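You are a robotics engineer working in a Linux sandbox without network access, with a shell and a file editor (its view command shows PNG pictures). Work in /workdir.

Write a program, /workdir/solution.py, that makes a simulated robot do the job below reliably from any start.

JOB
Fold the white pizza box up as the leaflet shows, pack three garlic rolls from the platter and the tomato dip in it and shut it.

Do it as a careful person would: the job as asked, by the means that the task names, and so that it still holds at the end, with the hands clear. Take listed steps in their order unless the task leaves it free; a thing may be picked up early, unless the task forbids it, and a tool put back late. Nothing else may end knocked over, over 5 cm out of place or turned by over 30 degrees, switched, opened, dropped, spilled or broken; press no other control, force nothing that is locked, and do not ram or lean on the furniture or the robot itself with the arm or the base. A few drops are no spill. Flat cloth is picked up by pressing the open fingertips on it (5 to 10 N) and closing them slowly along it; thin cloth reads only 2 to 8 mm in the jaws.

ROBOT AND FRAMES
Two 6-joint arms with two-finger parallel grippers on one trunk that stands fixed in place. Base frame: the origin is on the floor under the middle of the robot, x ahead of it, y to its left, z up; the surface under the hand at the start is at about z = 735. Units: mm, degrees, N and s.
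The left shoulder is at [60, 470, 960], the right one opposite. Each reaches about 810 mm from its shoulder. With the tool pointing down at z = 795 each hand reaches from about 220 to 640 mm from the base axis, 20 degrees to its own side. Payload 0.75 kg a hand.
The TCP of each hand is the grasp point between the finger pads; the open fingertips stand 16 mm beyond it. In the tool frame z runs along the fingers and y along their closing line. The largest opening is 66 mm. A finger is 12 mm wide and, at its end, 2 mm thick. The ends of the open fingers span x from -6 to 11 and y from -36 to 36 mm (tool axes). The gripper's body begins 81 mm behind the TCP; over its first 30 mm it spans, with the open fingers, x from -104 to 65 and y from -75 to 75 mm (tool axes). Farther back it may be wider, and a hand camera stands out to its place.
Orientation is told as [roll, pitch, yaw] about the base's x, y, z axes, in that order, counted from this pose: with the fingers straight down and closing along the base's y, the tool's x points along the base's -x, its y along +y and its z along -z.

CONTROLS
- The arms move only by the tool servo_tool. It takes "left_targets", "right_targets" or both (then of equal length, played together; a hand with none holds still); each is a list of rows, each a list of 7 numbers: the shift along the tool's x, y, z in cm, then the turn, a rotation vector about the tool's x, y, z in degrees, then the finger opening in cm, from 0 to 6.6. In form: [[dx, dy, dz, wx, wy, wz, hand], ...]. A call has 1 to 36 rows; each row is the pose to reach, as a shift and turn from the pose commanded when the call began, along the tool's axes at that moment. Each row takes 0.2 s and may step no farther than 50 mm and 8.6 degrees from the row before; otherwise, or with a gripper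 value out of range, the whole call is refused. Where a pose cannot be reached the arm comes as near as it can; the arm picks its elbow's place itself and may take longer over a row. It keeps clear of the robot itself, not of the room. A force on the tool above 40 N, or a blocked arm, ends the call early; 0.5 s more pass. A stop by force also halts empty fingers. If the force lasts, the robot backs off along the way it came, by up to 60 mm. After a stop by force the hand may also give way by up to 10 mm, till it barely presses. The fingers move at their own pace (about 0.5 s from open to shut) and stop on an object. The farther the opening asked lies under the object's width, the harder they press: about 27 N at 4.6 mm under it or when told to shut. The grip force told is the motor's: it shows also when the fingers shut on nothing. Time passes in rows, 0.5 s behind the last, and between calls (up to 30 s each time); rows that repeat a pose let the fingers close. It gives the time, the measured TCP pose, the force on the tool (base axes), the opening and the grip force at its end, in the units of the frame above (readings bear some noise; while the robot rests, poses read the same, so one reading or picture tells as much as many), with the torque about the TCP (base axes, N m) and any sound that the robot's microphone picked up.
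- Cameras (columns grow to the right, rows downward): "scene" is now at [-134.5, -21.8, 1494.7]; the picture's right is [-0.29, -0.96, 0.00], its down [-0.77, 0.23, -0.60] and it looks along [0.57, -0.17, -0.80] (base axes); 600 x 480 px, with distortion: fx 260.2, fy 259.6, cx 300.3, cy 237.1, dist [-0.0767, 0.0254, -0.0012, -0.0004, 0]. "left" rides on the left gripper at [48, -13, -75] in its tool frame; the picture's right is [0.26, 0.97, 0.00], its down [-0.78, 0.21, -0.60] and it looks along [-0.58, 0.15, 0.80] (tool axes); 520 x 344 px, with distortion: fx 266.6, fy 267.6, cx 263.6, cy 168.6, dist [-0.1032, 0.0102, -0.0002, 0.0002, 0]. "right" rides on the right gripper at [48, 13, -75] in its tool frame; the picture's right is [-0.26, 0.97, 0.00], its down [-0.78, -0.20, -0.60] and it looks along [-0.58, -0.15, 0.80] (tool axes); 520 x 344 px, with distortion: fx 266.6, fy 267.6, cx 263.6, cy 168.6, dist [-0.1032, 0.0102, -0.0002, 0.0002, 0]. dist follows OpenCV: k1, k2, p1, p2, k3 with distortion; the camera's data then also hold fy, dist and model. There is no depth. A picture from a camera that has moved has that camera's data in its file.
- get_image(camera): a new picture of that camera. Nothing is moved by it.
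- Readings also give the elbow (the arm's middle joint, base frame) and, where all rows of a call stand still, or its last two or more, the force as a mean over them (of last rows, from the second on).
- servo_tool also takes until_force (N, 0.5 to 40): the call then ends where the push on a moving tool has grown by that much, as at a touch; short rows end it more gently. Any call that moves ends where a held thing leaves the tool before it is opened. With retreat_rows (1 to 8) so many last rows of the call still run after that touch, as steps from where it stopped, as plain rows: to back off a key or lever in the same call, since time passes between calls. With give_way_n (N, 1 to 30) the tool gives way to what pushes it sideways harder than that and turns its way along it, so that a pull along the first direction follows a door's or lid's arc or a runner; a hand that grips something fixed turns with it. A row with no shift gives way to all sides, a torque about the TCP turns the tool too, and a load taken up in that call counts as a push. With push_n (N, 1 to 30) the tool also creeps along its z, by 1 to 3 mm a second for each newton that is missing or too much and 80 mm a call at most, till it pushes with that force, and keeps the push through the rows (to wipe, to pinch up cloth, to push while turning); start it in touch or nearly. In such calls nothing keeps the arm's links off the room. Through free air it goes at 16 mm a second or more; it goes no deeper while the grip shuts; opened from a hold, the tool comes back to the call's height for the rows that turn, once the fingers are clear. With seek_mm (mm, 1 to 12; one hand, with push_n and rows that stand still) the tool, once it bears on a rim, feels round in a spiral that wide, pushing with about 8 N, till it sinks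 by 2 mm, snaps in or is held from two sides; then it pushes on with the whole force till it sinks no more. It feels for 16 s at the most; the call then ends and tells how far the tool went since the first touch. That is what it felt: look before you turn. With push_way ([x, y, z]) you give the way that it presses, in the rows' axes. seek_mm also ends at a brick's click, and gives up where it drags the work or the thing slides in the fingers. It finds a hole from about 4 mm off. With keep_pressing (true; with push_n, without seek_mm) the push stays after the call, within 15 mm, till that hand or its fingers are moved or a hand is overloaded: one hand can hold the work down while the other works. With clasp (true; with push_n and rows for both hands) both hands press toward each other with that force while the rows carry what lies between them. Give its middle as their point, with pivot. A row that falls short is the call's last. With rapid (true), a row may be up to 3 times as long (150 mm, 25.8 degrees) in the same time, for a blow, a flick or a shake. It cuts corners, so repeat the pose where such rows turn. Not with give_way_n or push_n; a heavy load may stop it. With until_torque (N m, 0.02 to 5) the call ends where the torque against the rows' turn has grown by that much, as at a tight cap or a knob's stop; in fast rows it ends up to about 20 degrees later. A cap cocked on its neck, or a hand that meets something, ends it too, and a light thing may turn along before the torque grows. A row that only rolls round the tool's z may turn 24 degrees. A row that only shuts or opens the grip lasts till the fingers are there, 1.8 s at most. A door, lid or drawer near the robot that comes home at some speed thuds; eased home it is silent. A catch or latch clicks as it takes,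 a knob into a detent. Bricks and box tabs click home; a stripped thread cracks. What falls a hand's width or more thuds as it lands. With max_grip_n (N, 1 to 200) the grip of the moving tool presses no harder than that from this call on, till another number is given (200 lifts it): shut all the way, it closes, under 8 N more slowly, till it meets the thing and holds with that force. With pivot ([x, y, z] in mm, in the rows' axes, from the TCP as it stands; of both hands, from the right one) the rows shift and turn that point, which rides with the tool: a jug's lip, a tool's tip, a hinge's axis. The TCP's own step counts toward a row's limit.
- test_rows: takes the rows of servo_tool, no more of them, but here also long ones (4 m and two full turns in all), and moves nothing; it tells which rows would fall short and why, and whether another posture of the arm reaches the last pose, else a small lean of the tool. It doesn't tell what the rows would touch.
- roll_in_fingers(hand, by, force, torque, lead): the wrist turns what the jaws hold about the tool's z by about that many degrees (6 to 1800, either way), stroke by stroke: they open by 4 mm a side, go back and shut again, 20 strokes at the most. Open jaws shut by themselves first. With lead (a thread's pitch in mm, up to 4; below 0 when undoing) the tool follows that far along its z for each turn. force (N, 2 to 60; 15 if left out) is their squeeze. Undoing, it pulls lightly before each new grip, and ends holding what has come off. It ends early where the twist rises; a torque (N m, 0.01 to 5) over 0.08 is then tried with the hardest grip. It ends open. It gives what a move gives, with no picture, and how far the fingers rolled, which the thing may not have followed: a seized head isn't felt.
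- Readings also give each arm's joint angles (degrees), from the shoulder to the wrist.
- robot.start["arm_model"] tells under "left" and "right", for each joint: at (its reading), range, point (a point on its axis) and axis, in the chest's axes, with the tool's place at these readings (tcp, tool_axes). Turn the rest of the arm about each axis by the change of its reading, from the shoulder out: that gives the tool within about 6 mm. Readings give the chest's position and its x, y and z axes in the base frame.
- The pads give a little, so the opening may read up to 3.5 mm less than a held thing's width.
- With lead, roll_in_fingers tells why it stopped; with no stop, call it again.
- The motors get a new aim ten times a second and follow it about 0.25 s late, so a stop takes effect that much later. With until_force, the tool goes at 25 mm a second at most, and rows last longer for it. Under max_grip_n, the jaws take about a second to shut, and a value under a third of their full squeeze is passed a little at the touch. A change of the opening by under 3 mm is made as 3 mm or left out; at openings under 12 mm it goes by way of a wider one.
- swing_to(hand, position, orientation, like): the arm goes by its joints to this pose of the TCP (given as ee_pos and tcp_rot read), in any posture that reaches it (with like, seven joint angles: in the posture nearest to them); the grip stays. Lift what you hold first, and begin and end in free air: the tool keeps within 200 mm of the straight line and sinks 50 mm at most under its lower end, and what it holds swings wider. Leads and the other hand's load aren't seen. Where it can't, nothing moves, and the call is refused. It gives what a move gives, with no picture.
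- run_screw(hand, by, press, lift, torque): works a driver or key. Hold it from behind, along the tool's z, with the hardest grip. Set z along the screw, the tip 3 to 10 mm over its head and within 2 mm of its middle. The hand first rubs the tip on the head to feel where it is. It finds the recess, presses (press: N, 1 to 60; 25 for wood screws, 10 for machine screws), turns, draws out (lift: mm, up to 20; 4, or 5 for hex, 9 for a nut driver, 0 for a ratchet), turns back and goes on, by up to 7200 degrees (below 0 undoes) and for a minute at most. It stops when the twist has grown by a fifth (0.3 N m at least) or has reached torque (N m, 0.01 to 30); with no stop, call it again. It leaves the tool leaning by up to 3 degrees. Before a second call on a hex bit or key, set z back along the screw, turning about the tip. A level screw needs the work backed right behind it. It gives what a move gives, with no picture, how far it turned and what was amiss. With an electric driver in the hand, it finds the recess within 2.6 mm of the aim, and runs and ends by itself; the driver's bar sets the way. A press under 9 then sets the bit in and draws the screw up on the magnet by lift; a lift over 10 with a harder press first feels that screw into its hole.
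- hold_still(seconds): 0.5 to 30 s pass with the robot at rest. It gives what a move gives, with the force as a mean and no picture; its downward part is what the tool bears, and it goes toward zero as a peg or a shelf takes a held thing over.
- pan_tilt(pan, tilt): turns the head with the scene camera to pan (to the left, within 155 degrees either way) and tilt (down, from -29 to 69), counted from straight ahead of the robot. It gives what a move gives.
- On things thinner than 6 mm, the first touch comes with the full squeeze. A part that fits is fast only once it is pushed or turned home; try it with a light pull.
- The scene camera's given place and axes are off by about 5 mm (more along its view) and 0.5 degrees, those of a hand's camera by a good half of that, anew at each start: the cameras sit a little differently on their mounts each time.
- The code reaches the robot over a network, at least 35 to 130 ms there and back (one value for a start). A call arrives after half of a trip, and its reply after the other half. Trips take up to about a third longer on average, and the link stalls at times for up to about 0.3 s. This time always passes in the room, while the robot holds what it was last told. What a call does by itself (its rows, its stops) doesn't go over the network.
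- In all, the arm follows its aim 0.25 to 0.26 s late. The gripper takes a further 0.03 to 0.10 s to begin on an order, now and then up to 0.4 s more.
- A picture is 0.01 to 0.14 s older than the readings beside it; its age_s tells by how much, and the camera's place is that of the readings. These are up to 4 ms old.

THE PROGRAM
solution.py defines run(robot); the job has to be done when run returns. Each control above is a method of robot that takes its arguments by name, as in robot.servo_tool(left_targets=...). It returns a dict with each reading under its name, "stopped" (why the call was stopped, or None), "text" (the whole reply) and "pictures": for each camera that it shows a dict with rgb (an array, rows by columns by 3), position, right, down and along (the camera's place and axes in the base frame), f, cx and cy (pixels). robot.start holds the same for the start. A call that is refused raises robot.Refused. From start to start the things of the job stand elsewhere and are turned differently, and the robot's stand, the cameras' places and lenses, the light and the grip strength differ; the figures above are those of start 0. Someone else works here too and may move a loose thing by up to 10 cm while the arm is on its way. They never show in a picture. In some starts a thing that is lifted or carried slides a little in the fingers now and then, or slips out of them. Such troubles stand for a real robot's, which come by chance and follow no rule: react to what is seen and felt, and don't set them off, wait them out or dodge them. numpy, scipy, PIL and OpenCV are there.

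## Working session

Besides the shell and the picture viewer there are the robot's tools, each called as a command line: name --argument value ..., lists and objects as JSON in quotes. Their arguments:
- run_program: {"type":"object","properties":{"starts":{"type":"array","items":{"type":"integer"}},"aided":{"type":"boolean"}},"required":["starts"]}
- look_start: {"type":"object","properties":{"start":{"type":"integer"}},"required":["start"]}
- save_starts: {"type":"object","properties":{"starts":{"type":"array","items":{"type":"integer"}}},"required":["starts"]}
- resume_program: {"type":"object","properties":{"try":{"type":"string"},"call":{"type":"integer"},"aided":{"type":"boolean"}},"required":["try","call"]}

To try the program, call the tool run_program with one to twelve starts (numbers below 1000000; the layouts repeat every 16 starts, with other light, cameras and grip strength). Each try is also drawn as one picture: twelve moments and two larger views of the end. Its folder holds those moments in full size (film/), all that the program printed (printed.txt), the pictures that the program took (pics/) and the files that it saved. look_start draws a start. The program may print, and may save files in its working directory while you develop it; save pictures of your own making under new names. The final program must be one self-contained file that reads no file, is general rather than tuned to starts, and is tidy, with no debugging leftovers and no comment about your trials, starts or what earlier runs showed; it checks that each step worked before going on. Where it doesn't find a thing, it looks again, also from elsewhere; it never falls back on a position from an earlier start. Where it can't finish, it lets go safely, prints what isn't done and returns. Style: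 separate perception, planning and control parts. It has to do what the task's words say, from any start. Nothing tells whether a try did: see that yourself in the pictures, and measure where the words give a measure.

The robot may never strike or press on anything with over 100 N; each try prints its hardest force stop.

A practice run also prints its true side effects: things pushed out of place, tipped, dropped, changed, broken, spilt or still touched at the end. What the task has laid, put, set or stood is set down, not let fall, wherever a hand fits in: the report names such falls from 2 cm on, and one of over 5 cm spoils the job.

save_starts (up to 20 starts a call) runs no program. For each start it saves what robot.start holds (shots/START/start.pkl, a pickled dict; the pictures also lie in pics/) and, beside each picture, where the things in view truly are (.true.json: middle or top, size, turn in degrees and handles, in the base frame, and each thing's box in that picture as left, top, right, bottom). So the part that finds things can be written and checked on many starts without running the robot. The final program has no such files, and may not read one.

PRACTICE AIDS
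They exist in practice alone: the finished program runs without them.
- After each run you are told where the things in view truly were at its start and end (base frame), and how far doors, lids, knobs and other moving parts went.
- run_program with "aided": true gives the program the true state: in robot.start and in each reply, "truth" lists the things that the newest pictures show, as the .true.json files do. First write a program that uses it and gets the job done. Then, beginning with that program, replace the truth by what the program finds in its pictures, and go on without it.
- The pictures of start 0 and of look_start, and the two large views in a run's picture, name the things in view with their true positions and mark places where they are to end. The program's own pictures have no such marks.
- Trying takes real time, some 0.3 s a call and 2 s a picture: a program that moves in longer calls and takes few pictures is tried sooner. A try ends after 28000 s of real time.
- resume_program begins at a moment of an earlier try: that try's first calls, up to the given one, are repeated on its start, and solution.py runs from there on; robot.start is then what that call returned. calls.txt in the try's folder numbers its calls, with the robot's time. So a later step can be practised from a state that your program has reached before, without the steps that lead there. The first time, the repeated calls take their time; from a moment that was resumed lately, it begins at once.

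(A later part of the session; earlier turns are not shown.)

```bash
cd /workdir && cat src/f_plan.py
```

```text
# ----------------------------------------------------------------------------------------------
# Planning: where the box is worked on, and the hands' poses about it
# ----------------------------------------------------------------------------------------------

SHOULDER = {"left": vec(60, 470, 960), "right": vec(60, -470, 960)}
PARKED = {"left": Pose.at_tip(vec(320, 380, TABLE + 200), tool(-25), WIDE),
          "right": Pose.at_tip(vec(320, -300, TABLE + 220), tool(30), WIDE)}

# For each stage, the place and yaw of the box at which the arms reach all that they must.
TRAY_BENCH = (410.0, 185.0, 6.0)
LID_BENCH = (393.0, 315.0, 0.0)
SHUT_BENCH = (385.0, 200.0, 0.0)
PACK_BENCH = (420.0, -20.0, -90.0)

# Places for the food on the floor of the box, with the heading at which the fingers fit in beside it.
SLOTS = ((31, -28, 165), (-31, 28, 152), (-31, -28, 225), (31, 28, 225))
GRASP_HEIGHT = 6.0
MEETING = vec(430, -40, TABLE + 230)


def set_after(angle):
    """The angle that a crease keeps after it has been bent this far."""
    return max(0.0, 0.63 * (angle - 18))


def is_at(box, bench, within=12.0):
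    return np.hypot(box.x - bench[0], box.y - bench[1]) < within and abs(box.yaw - bench[2]) < within / 3


def between(start, goal, count):
    """Places of the box on its way to `goal`."""
    return [Box(*(vec(start.x, start.y, start.yaw) * (1 - t) + vec(goal.x, goal.y, goal.yaw) * t), start.angles)
            for t in np.linspace(0, 1, count + 1)[1:]]


def box_under(spots, tips):
    """The place of the flat blank, two spots of which lie under these fingertips."""
    def bearing(pair):
        return np.degrees(np.arctan2(*(pair[0] - pair[1])[1::-1]))
    yaw = bearing(tips) - bearing(spots)
    return Box(*(tips[0] - turn(UP * yaw) @ spots[0])[:2], yaw)


def watching(point, heading, height=150.0, pitch=-15.0):
    """A pose from which the hand camera has `point` in the middle of its picture."""
    axes = tool(heading, pitch)
    along = axes @ vec(-0.62, 0, 0.79)
    camera = point + along * (height + 90) / along[2]
    return Pose(camera - axes @ vec(48, 0, -75), axes, WIDE)


def leaning(box, angle):
    """Tool axes that close along the box's Y, with the hand's top leaning toward its front by `angle`."""
    return turn(-box.axes[:, 0] * angle) @ tool(box.yaw)


def panel_point(box, name, x, y, face=0.0):
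    """Where a point of the flat blank has got to; `face` is +1 on the inner side of the card, -1 on the outer."""
    rotation, shift = box.frames()[name]
    return rotation @ vec(x, y, CARD / 2 * (1 + face)) + shift


def inward(box, name):
    """The direction in which a panel folds."""
    return box.frames()[name][0][:, 2]


def spanning(box, rear, front, force=(0, 0, 0)):
    """The left hand with one fingertip at each of two points that lie one behind the other."""
    across = box.local(front) - box.local(rear)
    lean = np.degrees(np.arctan2(-across[2], across[1]))
    return Pose.at_tip(rear, leaning(box, lean), min(np.linalg.norm(across), WIDE), -1, force)


def on_floor(box, height=0.0):
    """The left hand with its fingertips on the floor of the flat blank."""
    return Pose.at_tip(box.world((0, 30, CARD + height)), tool(box.yaw / 2 - 40, 8), 40)


def on_lid(box, height=0.0, y=-215.0):
    """The right hand with its fingertips on the flat lid."""
    return Pose.at_tip(box.world((0, y, CARD + 3 + height)), tool(62 + box.yaw / 3, 36), 40)


def from_behind(box, y):
    """The shut right hand on the middle line of the blank, leaning back out of the left hand's way."""
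    return Pose.at_tip(box.world((0, y, CARD + 1)), turn(-box.axes[:, 1] * 5) @ leaning(box, -36), 0)


def on_front_wall(box):
    """The shut left hand on top of the front wall, leaning out of the lid's way."""
    return Pose.at_tip(box.world((0, 68, 56.5)), leaning(box, 62), 0)


def astride_side(box, opening, height=0.0):
    """The left hand with the near side wall between its fingers."""
    return Pose.at_tip(box.world((-81.5, 10, 24 + height)), tool(box.yaw + 90), opening)


class Crease:
    """A crease whose parent lies flat on the table, and the poses of the left hand as it works on it. The inner
    fingertip stands on the parent, `inset` short of the crease; the hand leans inward about it."""

    def __init__(self, box, name):
        panel = PANELS[name]
        self.length = 52.0 if name == "inner" else panel.length
        self.out, self.axis = box.axes @ panel.out, box.axes @ panel.axis
        self.point = box.world(panel.hinge + UP * CARD / 2 - EY * (7 if "wing" in name else 0))
        self.upright = tool(box.yaw - (90 if panel.out[0] else 0))
        self.inner = -int(np.sign(self.upright[:, 1] @ self.out))

    def pose(self, inset, lean, opening, height=0.0, force=(0, 0, 0)):
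        return Pose.at_tip(self.point - self.out * inset + UP * height, turn(self.axis * lean) @ self.upright, opening, self.inner, force)

    def upright_at(self, inset, lean):
        """The opening at which the fingers have closed the panel to just past upright."""
        return float(vec(inset - self.length / 8, self.length) @ cos_sin(lean)) - 5

    def stand_at(self, tip, inset):
        """Go on from where the inner fingertip has come down."""
        self.point = tip + self.out * inset


def outside_of(box, name, angle, force=0.0, gap=0.0):
    """The left hand with its outer finger against the outside of a side wall or a wing."""
    panel = PANELS[name]
    side, y = np.sign(panel.hinge[0]), 30.0 if "side" in name else -205.0
    lean = turn(box.axes[:, 1] * side * np.interp(angle, (40, 75, 115), (21, 15, 0)))
    out, bent, edge = box.axes[:, 0] * side, box.but({name: angle}), panel.hinge[0] + side * panel.length
    if angle < 75:
        tip, way = panel_point(bent, name, edge, y, -1) - 9 * lean @ UP, unit(inward(bent, name) - out)
    else:
        tip, way = panel_point(bent, name, edge - side * 9, y, -1), inward(bent, name)
    return Pose.at_tip(tip + out * gap, lean @ tool(box.yaw - 90, 15), np.interp(angle, (100, 140), (WIDE, 30)), side, way * force)


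def astride_ear(box, name, angle, opening, height=0.0, stand=85.0, lead=0.0):
    """The left hand with an ear between its fingers. It holds the side at the angle `stand`, and leans within
    the ear's plane as far as its reach asks for."""
    panel = PANELS[name]
    side, end = np.sign(panel.hinge[:2])
    point = panel_point(box.but({name: angle, panel.parent: stand}), name, side * 113, end * 125)
    homeward = (SHOULDER["left"] - point) * (1, 1, 0)
    up = UP + unit(homeward) * np.clip((np.linalg.norm(homeward) - 500) / 216, 0, 0.45)
    y = inward(box.but({name: angle + lead, panel.parent: 85.0}), name) * -end
    z = -unit(up - y * (up @ y))
    return Pose.at_tip(point - z * height, np.c_[np.cross(y, z), y, z], opening)


def scoop_path(box):
    """One finger of the open left hand slides under the inner wall, raises the front wall with it, and breaks
    the crease along its top. Gives the poses in, up and over, and back."""
    def under(front, top, bend, along, lean, push):
        bent = box.but({"front": front, "top": top, "inner": box.angles["inner"] + bend})
        return Pose.at_tip(panel_point(bent, "inner", 0, 141 + along, -1), leaning(box, lean), WIDE, 1, inward(bent, "inner") * push)

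    entry = [Pose.at_tip(box.world((0, y, 4.5)), leaning(box, 52), WIDE, 1) for y in (206, 184)]
    up = [under(*row, 3) for row in ((3, 4, 8, 38, 52), (14, 8, 12, 34, 52), (28, 8, 12, 28, 52), (44, 8, 10, 24, 52),
                                     (60, 7, 9, 23, 48), (76, 7, 9, 23, 44), (90, 7, 9, 23, 40))]
    over = [under(90, *row, 6) for row in ((22, 18, 23, 38), (42, 18, 24, 36), (62, 16, 26, 34), (82, 16, 28, 32), (88, 22, 30, 30))]
    back = [over[2], over[0], up[-2], up[-3].but(box.axes[:, 1] * 25 + UP * 25)]
    return entry, up + over, [pose.but(force=(0, 0, 0)) for pose in back]


def roll_path(box):
    """The rear finger of the left hand carries the inner wall over and down into the tray; from where the front
    wall stands, the other finger backs it."""
    def bent(front, hem):
        top = min(hem - box.angles["inner"] - 6, 94)
        return box.but({"front": front, "top": top, "inner": hem - top})

    def carrying(state, along, gap=0.0):
        way = inward(state, "inner")
        return Pose.at_tip(panel_point(state, "inner", 0, 141 + along, -1) - way * gap, leaning(box, 38), 58, -1, way * (0 if gap else 3))

    hem = box.angles["top"] + box.angles["inner"]
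    path = [carrying(box, 38, gap) for gap in (18, 3)]
    path += [carrying(bent(front, max(least, hem + 10)), 39) for front, least in ((58, 76), (68, 84)) if front > box.angles["front"]]
    for front, least, backing, along in ((80, 92, 40, 40), (87, 100, 38, 41), (90, 110, 34, 42), (90, 120, 28, 43),
                                         (90, 131, 21, 44), (90, 142, 15, 45), (90, 150, 10, 47), (90, 156, 7, 49)):
        if least > hem + 15 or least > 150:
            state = bent(front, least)
            path.append(spanning(box, panel_point(state, "inner", 0, 141 + along, -1),
                                 panel_point(state, "front", 0, 81.3 + backing, -1), -UP * 2))
    return path


def astride_front(box, thickness, opening, height=0.0):
    """The left hand with the foot of the double front wall between its fingers."""
    return Pose.at_tip(box.world((0, 82.8 - thickness / 2, 9 + height)), leaning(box, 0), opening)


def astride_flap(box, raised, opening, height=0.0):
    """The right hand with the flap between its fingers, as it lifts the lid by that angle."""
    axes = leaning(box, raised / 2.6 - min(90 - box.angles["flap"], 32))
    crease = panel_point(box.but({"back": raised * 0.82, "lid": raised * 0.2}), "flap", 0, -287.8)
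    return Pose.at_tip(crease - axes[:, 2] * (15 + height), axes, opening)


def behind_lid(box, back, lid, along, lean, gap=0.0, force=0.0, opening=0.0):
    """The right hand with its lower fingertip on the outside of the lid, `along` from the lid's crease."""
    bent = box.but({"back": back, "lid": lid})
    way = inward(bent, "lid")
    return Pose.at_tip(panel_point(bent, "lid", 0, -134.5 - along, -1) - way * gap, leaning(box, -lean), opening, -1, way * force)


def lowering_path(box):
    """The right hand pushes the lid from where it stands up and over, till the wings have entered the tray."""
    start = box.angles["back"] + box.angles["lid"]

    def pushing(raised, gap, force):
        lid = max(np.interp(raised, (37, 98, 114, 144), (0, 12, 24, 54)), box.angles["lid"] if start > 60 else 0, raised - 90)
        along = np.interp(raised, (37, 98, 144, 152), (128, 100, 74, 58))
        return behind_lid(box, raised - lid, lid, along, np.interp(raised, (47, 98, 152), (55, 58, 55)), gap, force)

    first = pushing(min(start, 144), 22, 0)
    stages = np.arange(144, start + 4, -12)[::-1]
    return ([first.but(UP * 40 - box.axes[:, 1] * 60), first],
            [pushing(raised, max(0, 16 - 0.8 * (raised - start)), 2) for raised in stages] + [pushing(144, 0, 2)], pushing(152, 0, 3))


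def behind_back_wall(box):
    """The shut right hand as a stop behind the back wall."""
    return Pose.at_tip(box.world((0, -83.5, 42)), leaning(box, -55), 0)


def astride_flap_crease(box, ajar, flap, gap=0.0, push=0.0):
    """The left hand with one fingertip on the lid, which stands `ajar`, and the other on the flap."""
    bent = box.but({"back": 89, "lid": 91 - ajar, "flap": flap})
    way = inward(bent, "flap")
    return spanning(box, panel_point(bent, "lid", 0, -250, -1), panel_point(bent, "flap", 0, -319.8, -1) - way * gap, way * push - UP * 1.5)


def on_shut_lid(box, height=0.0, force=0.0):
    """The left hand with one fingertip on the lid and one over the front wall, which stops it where the lid lies flush."""
    return Pose.at_tip(box.world((0, 54, 56 + height)), leaning(box, 0), 51, 0, -UP * force)


def pitch_for(place):
    """How far the right hand must be pitched to reach a place on the table."""
    distance = np.linalg.norm((place - SHOULDER["right"])[:2])
    return float(np.interp(distance, (250, 330, 600, 690, 740), (-4, 10, 12, 34, 48)))


def over_food(place, height, opening):
    """The right hand over a piece of food that stands at `place`, on a line along which its camera keeps it in sight."""
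    way, pitch = place - SHOULDER["right"], pitch_for(place)
    heading = np.degrees(np.arctan2(way[1], way[0]))
    back = -tool(heading, max(pitch - 4, 0))[:, 2]
    return Pose.at_tip(place + UP * GRASP_HEIGHT + back / back[2] * height, tool(heading, pitch), opening)


def handing_over(place):
    """The right hand holds the upturned dip, which it took at `place`, out to the left hand, lid first."""
    swung = turn(EX * 90)
    return Pose.at_tip(MEETING + swung @ UP * GRASP_HEIGHT, swung @ tool(0, pitch_for(place)), 0)


def taking_over(lid, gap, opening):
    """The left hand with that dip between its fingers, which close across those of the right hand."""
    axes = turn(-EX * 90) @ tool(-90, 8)
    return Pose.at_tip(lid + EY * (GRASP_HEIGHT - DIP.height) + (EY + axes[:, 0] / 4) * gap, axes, opening)


def over_slot(box, slot, pitch, height, opening):
    """A hand with a piece of food over its place in the box."""
    x, y, heading = slot
    return Pose.at_tip(box.world((x, y, CARD + GRASP_HEIGHT + height)), tool(box.yaw + heading, pitch), opening)


def free_slot(packed):
    """The first slot that is clear of the food in the box, or else the one with most room."""
    def room(slot):
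        return min([42.0] + [np.hypot(slot[0] - place[0], slot[1] - place[1]) for place in packed])
    return max(SLOTS, key=room)
```

```bash
cd /workdir && sed -n 1,400p src/h_job.py
```

```text
# ----------------------------------------------------------------------------------------------
# Control: the hands' skills
# ----------------------------------------------------------------------------------------------

class Failed(Exception):
    """A step could not be done."""


class Hands:
    """What all steps share: moving, holding down, looking, and bringing the box to a bench."""

    def __init__(self, robot, start):
        self.motion = Motion(robot, start)
        self.left, self.right = (self.motion.arms[name] for name in HANDS)
        self.tracker = Tracker(robot, self.motion.arms)
        self.play, self.move, self.insist, self.settle = self.motion.play, self.motion.move, self.motion.insist, self.motion.settle

    @property
    def box(self):
        return self.tracker.box

    def note(self, *words, **more):
        pass

    def rise(self, arm, height, opening=None):
        pose = arm.goal
        eased = [pose.but(force=pose.force / 2), pose.but(force=(0, 0, 0))] * bool(pose.force.any())
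        self.insist(arm, [*eased, pose.but(UP * 8, force=(0, 0, 0)), pose.but(UP * height, opening, (0, 0, 0))], step=25)
        self.tracker.expect(None, 4 * len(eased), len(eased))

    def park(self, arm):
        self.insist(arm, [PARKED[arm.name]])

    def press_down(self, arm, pose, force, way=UP):
        """Hold the work down at `pose`, coming from above or from another `way`."""
        self.move(arm, [pose.but(way * 90), pose.but(way * 20)], max_grip_n=200)
        for attempt in range(3):
            if attempt:
                self.insist(arm, [pose.but(way * 20)], hold=1)
            arm.anchor()
            self.move(arm, [pose, pose.but(force=-UP * force / 2)], step=10, hold=1)
            self.move(arm, [arm.pose.but(opening=pose.opening, force=-UP * force)])
            if arm.force[2] > force / 2:
                break
        self.tracker.expect(None, 3, 1)
        self.note("hold", arm=arm)

    def inspect(self, arm, pose, creases=None, reach=0, otherwise=None):
        self.insist(arm, [pose], hold=1, swing=8)
        seen = self.tracker.look(arm.name, creases, reach, otherwise)
        self.note("inspect")
        return seen

    def locate(self, y=20.0, creases=None, heading=0.0, pitch=-15.0, otherwise=None, reach=27):
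        """Look down on the box with the left hand's camera; failing that from elsewhere, and after a search of the table."""
        for attempt, (turned, height) in enumerate(((0, 150), (-30, 190), (0, 170), (-45, 210))):
            box = self.box
            if attempt == 2:
                self.park(self.left)
                self.tracker.find()
                self.note("find")
                box = self.box
            pose = watching(box.world((0, y, 0)), box.yaw + heading + turned, height, pitch)
            if self.inspect(self.left, pose, creases, reach + 15 * attempt, otherwise):
                return
            self.tracker.expect(None, 10, 3)
        raise Failed("the box is not seen where and as it should be")

    def survey(self, start):
        """Find the blank, and learn each arm's errors from two views of it."""
        for name in HANDS:
            self.tracker.see_fingers(name, start["pictures"][name])
        self.tracker.expect(Box(*TRAY_BENCH[:2], 22))
        if not self.tracker.find(168, start["pictures"]["scene"]):
            self.play(**{name: [PARKED[name]] for name in HANDS})
            if not self.tracker.find(224):
                raise Failed("the blank was not found")
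        self.note("scene")
        for heading, height in ((-50, 190), (-5, 130)):
            if not self.inspect(self.left, watching(self.box.world((0, 70, 0)), self.box.yaw / 2 + heading, height), reach=64):
                self.tracker.expect(None, 10, 3)
                self.locate(70, heading=heading - self.box.yaw / 2)
        self.park(self.left)
        for heading, height in ((20, 170), (65, 110)):
            pose = watching(self.box.world((0, -220, 0)), heading, height, 5)
            if not self.inspect(self.right, pose, reach=72) and self.tracker.find():
                self.inspect(self.right, pose, reach=72)

    def slide(self, bench):
        """Slide the flat blank over the table, one hand pressed on its floor and one on its lid."""
        arms, goal = (self.left, self.right), Box(*bench)

        def hands(at, height=0.0):
            return on_floor(at, height), on_lid(at, height)

        def together(*stages, **options):
            return self.play(**{name: list(poses) for name, poses in zip(HANDS, zip(*stages))}, **options)

        def dragging(at):
            ways = [b.place - a.place for a, b in zip(hands(self.box), hands(goal))]
            return [pose.but(force=6 * way / max(np.linalg.norm(way), 10) - UP * 16) for pose, way in zip(hands(at), ways)]

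        for _ in range(5):
            if is_at(self.box, bench, 10):
                break
            together([pose.but(opening=WIDE) for pose in hands(self.box, 100)], hold=1)
            seen = [self.tracker.look(name, reach=36) for name in HANDS]
            self.note("over blank")
            if not any(seen):
                self.park(self.right)
                self.tracker.expect(None, 40, 10)
                self.locate(40, heading=-40)
                continue
            at = aim = self.box
            together(hands(at, 20))
            for arm in arms:
                arm.anchor()
            together(hands(at), [pose.but(force=-UP * 16) for pose in hands(at)], step=10, hold=1)
            spots = [at.local(arm.pose.tip()) for arm in arms]
            for _ in range(4):
                last, aim = aim, Box(aim.x + goal.x - at.x, aim.y + goal.y - at.y, aim.yaw + goal.yaw - at.yaw)
                count = max(a.steps_to(b, 7, 2.5) for a, b in zip(hands(last), hands(aim)))
                went = together(*(dragging(each) for each in [last, *between(last, aim, count)]), hold=1)
                at = box_under(spots, [arm.pose.tip() for arm in arms])
                self.note("dragged %.0f %.0f %.0f" % (at.x, at.y, at.yaw))
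                self.note("dragged", arm=self.right)
                if not went or is_at(at, bench, 6) or max(np.linalg.norm(arm.force) for arm in arms) > 34:
                    break
            stands = [arm.pose.but(opening=40) for arm in arms]
            together(stands, [pose.but(UP * 100) for pose in stands])
            self.tracker.expect(at, 12, 6)
            self.park(self.right)
            self.locate(40, heading=-40)
        self.park(self.right)
        if not is_at(self.box, bench, 30):
            raise Failed("the blank could not be slid within reach")

    def carry(self, bench):
        """Take the tray by its near side wall and draw it to a bench."""
        arm = self.left
        for _ in range(4):
            self.locate(-20, pitch=-10)
            box = self.box
            if is_at(box, bench, 16):
                return
            goal = Box(*bench, box.angles)
            self.move(arm, [astride_side(box, 46, 110), astride_side(box, 46, 50)], swing=8)
            self.settle(arm, astride_side(box, 46, 42), 2.0, 1)
            self.move(arm, [astride_side(box, opening) for opening in (46, 20, 0)], step=14, hold=3, max_grip_n=200)
            self.note("pinch")
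            way = [box, *between(box, goal, astride_side(box, 0).steps_to(astride_side(goal, 0), 16, 4))]
            if not self.move(arm, [astride_side(at, 0, 6) for at in way] + [astride_side(goal, 0, -2)], hold=1, carrying=True):
                goal = min(way, key=lambda at: np.linalg.norm(astride_side(at, 0).place - arm.pose.place))
            self.note("carried")
            self.insist(arm, [astride_side(goal, *row) for row in ((20, 0), (46, 0), (46, 50), (WIDE, 110))], step=20)
            self.tracker.expect(goal, 8, 3)
        raise Failed("the box could not be brought within reach")

    def let_go(self):
        for arm in (self.left, self.right):
            self.move(arm, [arm.goal.but(opening=WIDE, force=(0, 0, 0))], hold=2)
            self.rise(arm, max(TABLE + 200 - arm.goal.tip()[2], 10))


class Folder(Hands):
    """The folds. A crease springs back by a good third, so each is bent well past where it is to stay."""

    def stroke(self, name):
        """Bend a crease further with one hand: one fingertip holds the parent down, the other takes the free edge.
        Gives whether the edge stayed in the grip."""
        arm, angle = self.left, self.box.angles[name]
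        crease = Crease(self.box, name)
        reach = crease.length * cos_sin(angle)[0] + CARD / 2 * cos_sin(angle)[1]
        inset = 6.0 if name == "inner" else min(WIDE - reach - 5, 12)
        wide = min(WIDE, reach + inset + 9)
        level = -np.degrees(CARD / wide) if angle < 12 else 0.0
        low, closing = crease.length * cos_sin(angle)[1] + 12, angle > 24 and "wing" not in name
        self.move(arm, [crease.pose(inset, level, wide, low + 4)], step=15)
        self.settle(arm, crease.pose(inset, level, wide, low), 2.0, 1)
        arm.anchor()
        press = 23.0
        self.move(arm, [crease.pose(inset, level, wide, height, -UP * force)
                        for height, force in ((16, 0), (6, 0), (0, 0), (0, 7), (0, press))], step=8, hold=1)
        self.note("down", crease, inset)
        crease.stand_at(arm.pose.tip(crease.inner), inset)

        def hold(lean, opening, squeeze=0.0, pull=2.0, share=1.0):
            force = -UP * press * share - crease.out * pull
            least = crease.upright_at(inset, lean) - 2 if closing and squeeze else 0
            return crease.pose(inset, lean, opening, 0, force).but(opening=max(opening - squeeze, least))

        def pressing(poses, **options):
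            nonlocal press
            went = self.move(arm, poses, **options)
            press = float(np.clip(press + 0.7 * (27 - np.linalg.norm(arm.force)), 14, 32)) if went else 20.0
            return went

        def lift(leans, swing):
            for lean in leans:
                went = pressing([hold(lean, arm.reading.opening, 14)], swing=swing)
                self.note("lean %d p%d" % (lean, press), crease, inset)
                if not went or arm.grip < 3.5:
                    break
            return lean

        pressing([hold(level, reach + inset, 14, 0)], hold=4, max_grip_n=9 if angle < 3 else 13)
        self.note("squeeze", crease, inset)
        if name == "inner":
            pressing([hold(level + 2, arm.reading.opening, 14)], swing=1, hold=1, max_grip_n=12)
            lean = lift(np.linspace(0, 36 - angle, 4)[1:], 1.8)
        elif angle < 3:
            pressing([hold(level + 2, arm.reading.opening, 14)], swing=1, hold=1, max_grip_n=15)
            lean = lift((12, 20, 28), 1.5)
        else:
            lean = lift((18, 36, 52), 3)
        held, reached, shut = arm.grip >= 3.5, angle + lean + 3, crease.upright_at(inset, lean)
        if closing and not self.motion.stopped and arm.reading.opening > shut + 3:
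            pressing([hold(lean, opening) for opening in np.linspace(arm.reading.opening, shut, 8)[1:]], hold=2)
            self.note("close", crease, inset)
            reached = 97 if arm.reading.opening < shut + 6 else reached
        easing = zip(np.linspace(arm.reading.opening, WIDE, 7), np.linspace(0.8, 0.4, 7))
        self.insist(arm, [hold(lean, opening, pull=0, share=share) for opening, share in easing], step=20)
        self.insist(arm, [hold(0, WIDE, pull=0, share=0.3), crease.pose(inset, 0, WIDE, 25), crease.pose(inset, 0, WIDE, 70)], step=20)
        self.tracker.expect(self.box.but({name: max(angle, set_after(reached))}), 8, 2)
        return held

    def keep_near(self, within):
        """Strokes make the box creep: bring it back to its bench where it has strayed."""
        locked = self.box.angles["front"] > 80
        if not is_at(self.box, LID_BENCH if locked else TRAY_BENCH, within):
            self.rise(self.left, 50)
            self.carry(LID_BENCH) if locked else self.slide(TRAY_BENCH)

    def ease_up(self, name, goal):
        """Work a flat panel up, stroke by stroke, till it stays at `goal` or more."""
        held = True
        for _ in range(8):
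            if self.box.angles[name] >= max(goal, 0 if held else 11):
                self.rise(self.left, 40)
                return
            self.keep_near(40)
            crease = Crease(self.box, name)
            if np.linalg.norm(self.left.goal.tip() - crease.pose(6, 0, WIDE, 70).tip()) > 25:
                self.move(self.left, [crease.pose(6, 0, WIDE, 110), crease.pose(6, 0, WIDE, 60)], hold=1, swing=8)
                self.tracker.look("left")
                self.note("hover " + name)
            held = self.stroke(name)
            seen = self.tracker.look("left", {name: 12}, 20)
            self.note("set")
            if not seen:
                self.rise(self.left, 50)
                self.locate(0.7 * PANELS[name].hinge[1], {name: 15}, -50, -5)
        raise Failed(f"the {name} would not bend")

    def press_over(self, name):
        """Push a side wall or a wing that has been eased up right over, so that it springs back to upright."""
        arm, box = self.left, self.box
        start, side = box.angles[name], "side" in name
        first = outside_of(box, name, start, gap=14 if side else 11)
        self.insist(arm, [arm.goal.but(UP * max(TABLE + 115 - arm.goal.tip()[2], 0)), first.but(UP * (TABLE + 115 - first.tip()[2])),
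                          first.but(UP * 25)], swing=8, hold=1)
        self.settle(arm, first, 2.0, 1)
        if np.linalg.norm(first.tip() - arm.pose.tip()) > 14:
            self.rise(arm, 60)
            return
        self.move(arm, [outside_of(box, name, angle, 5) for angle in np.linspace(start, 140, 15)], step=8, swing=4)
        self.note("push")
        stages = ((152, 15), (161, 21), (164, 24)) if side else ((152, 6), (161, 8), (165, 10), (168, 10), (171, 11))
        for angle, force in stages:
            self.move(arm, [outside_of(box, name, angle, force)], step=6, hold=1)
            self.note("press")
            if np.linalg.norm(arm.force) > (28 if side else 12):
                break
        self.move(arm, [arm.goal] * (1 if side else 8))
        back = [outside_of(box, name, angle, force * (1.0 if side else 0.4))
                for angle, force in ((154, 12), (145, 6), (130, 3), (115, 2), (100, 1), (88, 0))]
        clear = outside_of(box, name, 88, gap=6)
        self.insist(arm, [*back, clear, clear.but(UP * 70)], step=12)
        ears = {ear: -42 for ear, panel in PANELS.items() if panel.parent == name}
        self.tracker.expect(box.but({name: 89 if side else 98, **ears}), 4, 1.5)

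    def stand_up(self, names, eased, upright, hold_at, view):
        """Fold two side walls or two wings upright."""
        ears = {ear: 12 for ear, panel in PANELS.items() if panel.parent in names}
        for attempt in range(4):
            for name in names:
                if self.box.angles[name] < eased - 4:
                    self.ease_up(name, eased)
            todo = [name for name in names[::-1] if self.box.angles[name] < upright]
            if not todo:
                return
            self.keep_near(20 if attempt else 32)
            self.locate(hold_at / 2, None, *view)
            self.press_down(self.right, from_behind(self.box, hold_at), 25)
            self.tracker.look("left")
            for name in todo:
                self.press_over(name)
            self.rise(self.right, 110)
            self.park(self.right)
            self.locate(PANELS[names[0]].hinge[1], {**{name: 25 for name in todo}, **ears}, view[0] / 2, -27)
        if min(self.box.angles[name] for name in names) < 80:
            raise Failed(f"the {names[0]} and the {names[1]} would not stay up")

    def fold_sides(self):
        self.stand_up(("near side", "far side"), 37, 87, -50, (-50, -5))

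    def fold_wings_and_flap(self):
        self.stand_up(("near wing", "far wing"), 27, 88, -308, (-70, 10))
        self.ease_up("flap", 44)

    def turn_ear(self, name, square):
        """Take an ear between the fingers and turn it well past square. On the way back, push its side wall to the angle `square`."""
        arm, box = self.left, self.box
        side, start = PANELS[name].parent, box.angles[name]
        stand = box.angles[side] - 4

        def at(*values, **more):
            return astride_ear(box, name, *values, **more)

        self.move(arm, [at(start, 46, 90, stand), at(start, 46, 45, stand)], swing=8)
        self.settle(arm, at(start, 46, 38, stand), 2.0, 1)
        self.move(arm, [at(start, 46, 0, stand), at(start, 25), at(start, 4)], step=12, hold=2, max_grip_n=200)
        self.note("fork")
        if start < 78:
            self.move(arm, [at(angle, 4, lead=angle / 20) for angle in np.linspace(start, 166, 29)[1:]], swing=8.2, hold=6)
            self.note("ear")
            self.move(arm, [at(angle, 4, lead=(angle - 90) / 9) for angle in np.linspace(159, 90, 11)], swing=8.2)
        self.move(arm, [at(90, 0)] * 3 + [at(90, 0, stand=square - short) for short in (7, 3, 0, 0)], swing=8.2)
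        self.note("square")
        self.insist(arm, [at(90, 26, stand=square - 2)] * 2 + [at(88, 26, 50, 90), at(88, WIDE, 70)], swing=8.2)
        self.tracker.expect(box.but({name: 86, side: 89}), 4, 2)

    def fold_ears(self):
        """The inner wall is eased first: once the ears are in, the hand has no room to start it. It will only
        roll over if neither side leans out, which lifts its ear into the way, and not both lean in."""
        self.ease_up("inner", 7)
        self.press_down(self.right, on_lid(self.box, y=-266), 24)
        self.locate(pitch=-25)
        for name, least, most in (("far back ear", 0, 99), ("near back ear", 0, 99), ("near front ear", 85.5, 99), ("far front ear", 85.5, 90.8)):
            side, square = PANELS[name].parent, 96.0
            for _ in range(4):
                self.turn_ear(name, square)
                self.locate(PANELS[name].hinge[1] / 2, {name: 45, side: 4}, pitch=-25)
                if self.box.angles[name] >= 78 and least < self.box.angles[side] < most:
                    break
                square = np.clip(square + 88.5 - self.box.angles[side], 90, 103)
            if self.box.angles[name] < 70:
                raise Failed(f"the {name} would not stay in")
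        self.rise(self.right, 90)

    def hold_floor(self):
        """Press the floor down through the gap between the back ears. The fingers go in along their length, since
        they tip the tray if they come to bear on an ear."""
        for _ in range(4):
            self.locate(110, {"inner": 6}, -20, -20)
            pose = from_behind(self.box, -44)
            self.press_down(self.right, pose, 26, -1.2 * pose.axes[:, 2])
            if self.tracker.look("left"):
                return
            self.rise(self.right, 90)
        raise Failed("the tray would not lie flat under the hand")

    def scoop_front(self):
        arm = self.left
        entry, over, back = scoop_path(self.box)
        self.move(arm, [entry[0].but(UP * 70), entry[0].but(UP * 12)])
        self.settle(arm, entry[0], 1.5, 2)
        for pose in entry[1:] + over:
            if not self.move(arm, [pose], step=6, swing=4) or np.linalg.norm(arm.force) > 22:
                break
            self.note("scoop")
        self.insist(arm, back, step=14)
        self.rise(arm, 50)
        self.tracker.expect(self.box.but({"front": 50, "top": 47, "inner": self.box.angles["inner"] + 4}), 2, 1)

    def roll_inner_wall(self):
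        arm, path = self.left, roll_path(self.box)
        self.move(arm, [path[0].but(UP * 50), path[0].but(UP * 12)])
        self.settle(arm, path[0], 2.0, 2)
        for pose in path[1:]:
            if not self.move(arm, [pose], step=8, swing=4, max_grip_n=200) and self.motion.blocked:
                return False
            self.note("roll")
        return True

    def pinch_home(self):
        """Pinch the foot of the double wall shut. Then grip so lightly that the inner wall can slide, and draw its
        tabs down into their slots. Gives whether the wall was shut."""
        arm, box = self.left, self.box
        for height in (0, -3, -5):
            for thickness, opening in ((26, 26), (21, 19), (16, 10), (11, 0), (10, 0)):
                went = self.move(arm, [astride_front(box, thickness, opening, height)], step=12, hold=3, max_grip_n=200)
                self.note("shut")
                if not went and self.motion.blocked:
                    return False
            if arm.reading.opening < 11:
                break
        self.move(arm, [arm.goal.but(opening=0)], hold=4, max_grip_n=4)
```

```bash
cd /workdir && cat src/g_arm.py src/b_model.py
```

```text
# ----------------------------------------------------------------------------------------------
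# Control: the soft arms
# ----------------------------------------------------------------------------------------------

JOINTS = [0, 1, 3, 4, 5, 6]
COMPLIANCE = vec(0.5, 0.2, 0.35, 0.8, 0.7, 3.0)      # degrees that each joint gives to a newton metre
SAG = vec(0.0, 1.85, 1.8, 3.5, 3.5, 0.0)             # degrees that it sinks for a metre of lever
LAG = vec(0.27, 0.68, 0.5, 0.22, 0.26, 0.3)          # degrees that friction keeps it behind its aim


class Chain:
    """The kinematics of one arm."""

    def __init__(self, model, chest):
        self.zero, self.range = np.array(model["at"])[JOINTS], np.array(model["range"])[JOINTS]
        self.points = np.array(model["point"])[JOINTS] + chest
        self.axes = np.array([unit(axis) for axis in np.array(model["axis"])[JOINTS]])
        self.tcp = np.array(model["tcp"]) + chest
        self.tool = Rotation.from_matrix(np.array(model["tool_axes"]).T).as_matrix()
        self.shoulder = self.points[1]

    def forward(self, joints):
        """The tool's place and axes, and a point on each joint's axis with that axis."""
        rotation, shift, points, axes = np.eye(3), np.zeros(3), [], []
        for point, axis, angle in zip(self.points, self.axes, joints - self.zero):
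            points.append(rotation @ point + shift)
            axes.append(rotation @ axis)
            step = turn(axis * angle)
            shift, rotation = shift + rotation @ (point - step @ point), rotation @ step
        return rotation @ self.tcp + shift, rotation @ self.tool, np.array(points), np.array(axes)

    def jacobian(self, joints):
        place, axes, points, directions = self.forward(joints)
        return place, axes, np.r_[np.cross(directions, place - points).T, directions.T]

    def inverse(self, place, axes, joints, margin=0.0):
        """The joint angles near `joints` for a pose, and by how much they miss it. Out of reach, the tool leans."""
        weights = vec(1, 1, 1, 40, 40, 40)
        low, high = self.range[:, 0] + margin * vec(1, 1, 4, 1, 1, 1), self.range[:, 1] - margin
        for _ in range(50):
            now, now_axes, jacobian = self.jacobian(joints)
            miss = np.r_[place - now, np.radians(turn_of(axes @ now_axes.T))] * weights
            jacobian = jacobian * weights[:, None]
            for _ in range(2):
                change = np.linalg.solve(jacobian.T @ jacobian + 20 * np.eye(6), jacobian.T @ miss)
                jacobian = jacobian * ~((joints <= low) & (change < 0) | (joints >= high) & (change > 0))
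            change *= min(1.0, 0.25 / max(np.abs(change).max(), 1e-9))
            before, joints = joints, np.clip(joints + np.degrees(change), low, high)
            if np.abs(joints - before).max() < 0.003:
                break
        return joints, np.linalg.norm(miss)

    def give(self, joints, force, torque=(0, 0, 0)):
        """How far the joints stand from their aim under their own weight and a load on the tool."""
        _, _, jacobian = self.jacobian(joints)
        return SAG * (jacobian[:3].T @ -UP) / 1000 + COMPLIANCE * (jacobian.T @ np.r_[np.asarray(force) / 1000, torque])


class Arm:
    """One arm: its readings, how far its hand truly lies from them, and the aim that it was last given."""

    def __init__(self, name, start):
        self.name = name
        self.chain = Chain(start["arm_model"][name], np.array(start["chest position"]))
        self.offsets, self.shift = np.zeros(6), np.zeros(3)
        self.lag = np.zeros(6)
        self.read(start)
        self.recover_aim(self.reading.opening, False)

    def read(self, reply):
        self.reading = Pose(reply[self.name + "_ee_pos"], tool_axes(reply[self.name + "_tcp_rot"]), reply[self.name + "_gripper_width"])
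        self.joints = self.chain.inverse(self.reading.place, self.reading.axes, np.array(reply[self.name + "_joint angles"])[JOINTS])[0]
        self.force, self.torque = np.array(reply[self.name + "_force"]), np.array(reply[self.name + "_wrist_torque"])
        self.grip = reply[self.name + "_grip_force"]

    @property
    def pose(self):
        """Where the hand truly is."""
        return self.pose_at(self.joints, self.reading.opening)

    def pose_at(self, joints, opening, force=(0, 0, 0)):
        place, axes, _, _ = self.chain.forward(joints + self.offsets)
        return Pose(place + self.shift, axes, opening, force)

    def joints_for(self, pose, near=None):
        joints, miss = self.chain.inverse(pose.place - self.shift, pose.axes, (self.joints if near is None else near) + self.offsets, 3.0)
        return joints - self.offsets, miss

    def calibrate(self, offsets, shift):
        joints = self.joints_for(self.goal)[0]
        self.offsets, self.shift = offsets.copy(), shift.copy()
        self.goal = self.pose_at(joints, self.goal.opening, self.goal.force)

    def aims(self, path):
        """The poses to command so that the soft arm passes through `path`."""
        joints, aims = self.joints_for(self.goal)[0], []
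        for pose in path:
            before, joints = joints, self.joints_for(pose, joints)[0]
            if pose.force[2] > -8:
                self.lag = np.clip(self.lag + 5 * (joints - before), -LAG, LAG)
            place, axes, _, _ = self.chain.forward(joints - self.chain.give(joints, -pose.force) + self.lag + self.trim)
            aims.append(Pose(place, axes, pose.opening))
        return aims

    def rows(self, aims):
        start = self.aim
        return [[*map(float, start.axes.T @ (aim.place - start.place) / 10), *map(float, turn_of(start.axes.T @ aim.axes)),
                 float(np.clip(aim.opening, 0, WIDE)) / 10] for aim in aims]

    def recover_aim(self, opening, let_go):
        """After a call that ended off its last row: reckon the aim from the readings."""
        joints = self.joints if let_go else self.joints - self.chain.give(self.joints, self.force, self.torque) + self.lag
        self.trim = np.zeros(6)
        self.aim = Pose(*self.chain.forward(joints)[:2], opening)
        self.goal = self.pose.but(opening=opening)

    def miss(self):
        """How far the fingertips stand from their goal."""
        return self.goal.tip() - self.pose.tip()

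    def anchor(self):
        """In free air: go on from where the hand has got to, and take what it has missed into the coming aims."""
        due = self.joints - self.chain.give(self.joints, np.zeros(3)) + self.lag
        reckoned = Pose(*self.chain.forward(due)[:2], self.aim.opening)
        if reckoned.steps_to(self.aim, 28, 5) > 1:
            self.aim = reckoned
        self.trim = np.clip(self.chain.inverse(self.aim.place, self.aim.axes, self.joints)[0] - due, -2.5, 2.5)
        self.goal = self.pose.but(opening=self.goal.opening)


class Motion:
    """Plays paths of true poses on the robot."""

    def __init__(self, robot, start):
        self.robot = robot
        self.arms = {name: Arm(name, start) for name in HANDS}
        self.stopped, self.clicks = None, 0

    @property
    def blocked(self):
        """Whether the last move ended on something hard."""
        return "force" in (self.stopped or "")

    def take(self, reply):
        for arm in self.arms.values():
            arm.read(reply)
        self.stopped = reply["stopped"]
        self.clicks += "".join(re.findall("heard: (.*)", reply["text"])).count("click")

    def play(self, step=30.0, swing=6.5, hold=0, left=None, right=None, carrying=False, **options):
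        """Move one hand or both through their poses. Gives whether they got through."""
        paths = {}
        for name, poses in (("left", left), ("right", right)):
            if poses:
                paths[name] = []
                for a, b in zip([self.arms[name].goal, *poses], poses):
                    count = a.steps_to(b, step, swing)
                    paths[name] += [a.towards(b, (i + 1) / count) for i in range(count)]
                paths[name] += [poses[-1]] * hold
        while paths:
            plans = {name: self.eased(self.arms[name], path) for name, path in paths.items()}
            length = min(max(map(len, plans.values())), 36)
            parts = {name: (plan + plan[-1:] * length)[:length] for name, plan in plans.items()}
            reply = self.robot.servo_tool(**{name + "_targets": self.arms[name].rows([aim for _, aim in part])
                                             for name, part in parts.items()}, **options)
            self.take(reply)
            stop = self.stopped or ""
            for name, part in parts.items():
                self.arms[name].goal, self.arms[name].aim = part[-1]
            if stop or "out of reach" in reply["text"]:
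                self.recover(parts, "measured one" in stop)
                if carrying or "left the tool" not in stop:
                    self.stopped = stop or "out of reach"
                    return False
                length = min(int(re.search(r"row (\d+)", stop + " row 36").group(1)), length)
                plans = {name: plan + plan[-1:] * (length + 1 - len(plan)) for name, plan in plans.items()}
            paths = {name: [pose for pose, _ in plan[length:]] for name, plan in plans.items() if plan[length:]}
        return True

    def recover(self, moved, let_go):
        """After a stop. If the robot has dropped its aims, a hand that was at rest gets its own again."""
        resting = [(arm, arm.goal) for name, arm in self.arms.items() if name not in moved and let_go]
        for _ in range(4):
            for name, arm in self.arms.items():
                if name in moved or let_go:
                    arm.recover_aim(arm.aim.opening, let_go)
            if not resting:
                return
            arm, goal = resting[0]
            plan = self.eased(arm, [goal])
            self.take(self.robot.servo_tool(**{arm.name + "_targets": arm.rows([aim for _, aim in plan])}))
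            arm.goal, arm.aim = plan[-1]
            if "measured one" not in (self.stopped or ""):
                return
        for arm in self.arms.values():
            arm.recover_aim(arm.aim.opening, True)

    @staticmethod
    def eased(arm, path):
        """Pairs of pose and aim, with further rows wherever the aims lie too far apart."""
        plan, last = [], arm.aim
        for pose, aim in zip(path, arm.aims(path)):
            count = last.steps_to(aim, 48, 8.3)
            plan += [(pose, last.towards(aim, (i + 1) / count)) for i in range(count)]
            last = aim
        return plan

    def move(self, arm, poses, **options):
        return self.play(**{arm.name: poses}, **options)

    def insist(self, arm, poses, **options):
        """As `move`, for a way out of touch: after a stop, go on to the last pose."""
        return any(self.move(arm, part, **options) for part in (poses, poses[-1:], poses[-1:]))

    def settle(self, arm, pose, within=1.5, tries=3):
        """Go to a pose in free air, and correct till the fingertips stand there."""
        for _ in range(tries):
            arm.anchor()
            if np.linalg.norm(pose.tip() - arm.pose.tip()) < within:
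                break
            if not self.move(arm, [pose], step=15):
                return False
        return True


# ----------------------------------------------------------------------------------------------
# The box. Its frame lies on the table under the middle of the floor panel, with Y toward the
# front wall and the lid at -Y. Outlines are those of the flat blank.
# ----------------------------------------------------------------------------------------------

CARD = 3.0


class Panel:
    """A panel of the blank: it hangs on `parent` at the crease through `hinge` and runs along `out`."""

    def __init__(self, parent, hinge, out, outline):
        self.parent = parent
        self.hinge = vec(*hinge, CARD / 2)
        self.out = vec(*out, 0)
        self.axis = np.cross(self.out, UP)
        self.outline = np.array(outline, float)
        if cv2.contourArea(self.outline.astype(np.float32), oriented=True) < 0:
            self.outline = self.outline[::-1]
        self.length = ((self.outline - self.hinge[:2]) @ self.out[:2]).max()


def mirrored(half):
    return list(half) + [(-x, y) for x, y in reversed(half)]


def make_panels():
    panels = {
        "floor": Panel(None, (0, 0), (1, 0), mirrored([(81.5, -81.5), (81.5, 81.3)])),
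        "front": Panel("floor", (0, 81.3), (0, 1), mirrored([(82.6, 81.3), (82.6, 134.1)])),
        "top": Panel("front", (0, 134.1), (0, 1), mirrored([(78.5, 134.1), (78.5, 141)])),
        "inner": Panel("top", (0, 141), (0, 1), mirrored([(78.5, 141), (77, 193), (62, 193), (60, 196), (29, 196), (27, 193)])),
        "back": Panel("floor", (0, -81.5), (0, -1), mirrored([(81.3, -81.5), (81.3, -134.5)])),
        "lid": Panel("back", (0, -134.5), (0, -1), mirrored([(77, -134.5), (77, -287.8)])),
        "flap": Panel("lid", (0, -287.8), (0, -1), mirrored([(72.5, -287.8), (60.5, -331.5)])),
    }
    for s, side in ((1, "far"), (-1, "near")):
        panels[side + " side"] = Panel("floor", (s * 81.5, 0), (s, 0),
                                       [(s * 81.5, -78.3), (s * 135, -78.3), (s * 135, 78.3), (s * 81.5, 78.3)])
        for e, end in ((1, "front"), (-1, "back")):
            ear = [(84.3, 78.3), (132.7, 78.3), (132.7, 120.5), (123, 137.2), (84.3, 137.2)]
            panels[f"{side} {end} ear"] = Panel(side + " side", (s * 108, e * 78.3), (0, e), [(s * x, e * y) for x, y in ear])
        wing = [(77, -138), (94.5, -148), (110, -166.5), (121.5, -188.5), (121.5, -262.5), (77, -281)]
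        panels[side + " wing"] = Panel("lid", (s * 77, -210), (s, 0), [(s * x, y) for x, y in wing])
    return panels


PANELS = make_panels()


class Box:
    """Where the box lies and how far each crease is folded."""

    def __init__(self, x, y, yaw, angles=None):
        self.x, self.y, self.yaw = float(x), float(y), float(yaw)
        self.angles = {name: 0.0 for name in PANELS} if angles is None else dict(angles)

    def copy(self):
        return Box(self.x, self.y, self.yaw, self.angles)

    def but(self, angles):
        return Box(self.x, self.y, self.yaw, {**self.angles, **angles})

    @property
    def axes(self):
        return turn(UP * self.yaw)

    def world(self, point):
        return np.asarray(point, float) @ self.axes.T + vec(self.x, self.y, TABLE)

    def local(self, point):
        return (np.asarray(point, float) - vec(self.x, self.y, TABLE)) @ self.axes

    def frames(self):
        """For each panel the rotation and shift that take its flat points to the base frame."""
        frames = {}
        for name, panel in PANELS.items():
            if panel.parent is None:
                frames[name] = self.axes, vec(self.x, self.y, TABLE)
            else:
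                rotation, shift = frames[panel.parent]
                fold = turn(panel.axis * self.angles[name])
                frames[name] = rotation @ fold, rotation @ (panel.hinge - fold @ panel.hinge) + shift
        return frames


def slack_creases(box):
    """The creases that stand bent and free, and so may have crept a little, with that spread."""
    locked = box.angles["front"] > 80
    free = [name for name, angle in box.angles.items() if abs(angle) > 6 and not
            (locked and ("side" in name or "front" in name or name in ("top", "inner")))]
    return {name: 1.5 for name in free + ["lid"] * ("back" in free)}


def resting_range(name):
    """The angles between which a crease can come to rest."""
    return -60 if name.endswith(" ear") else -2, 97 if "side" in name or "ear" in name.split() else 106
```

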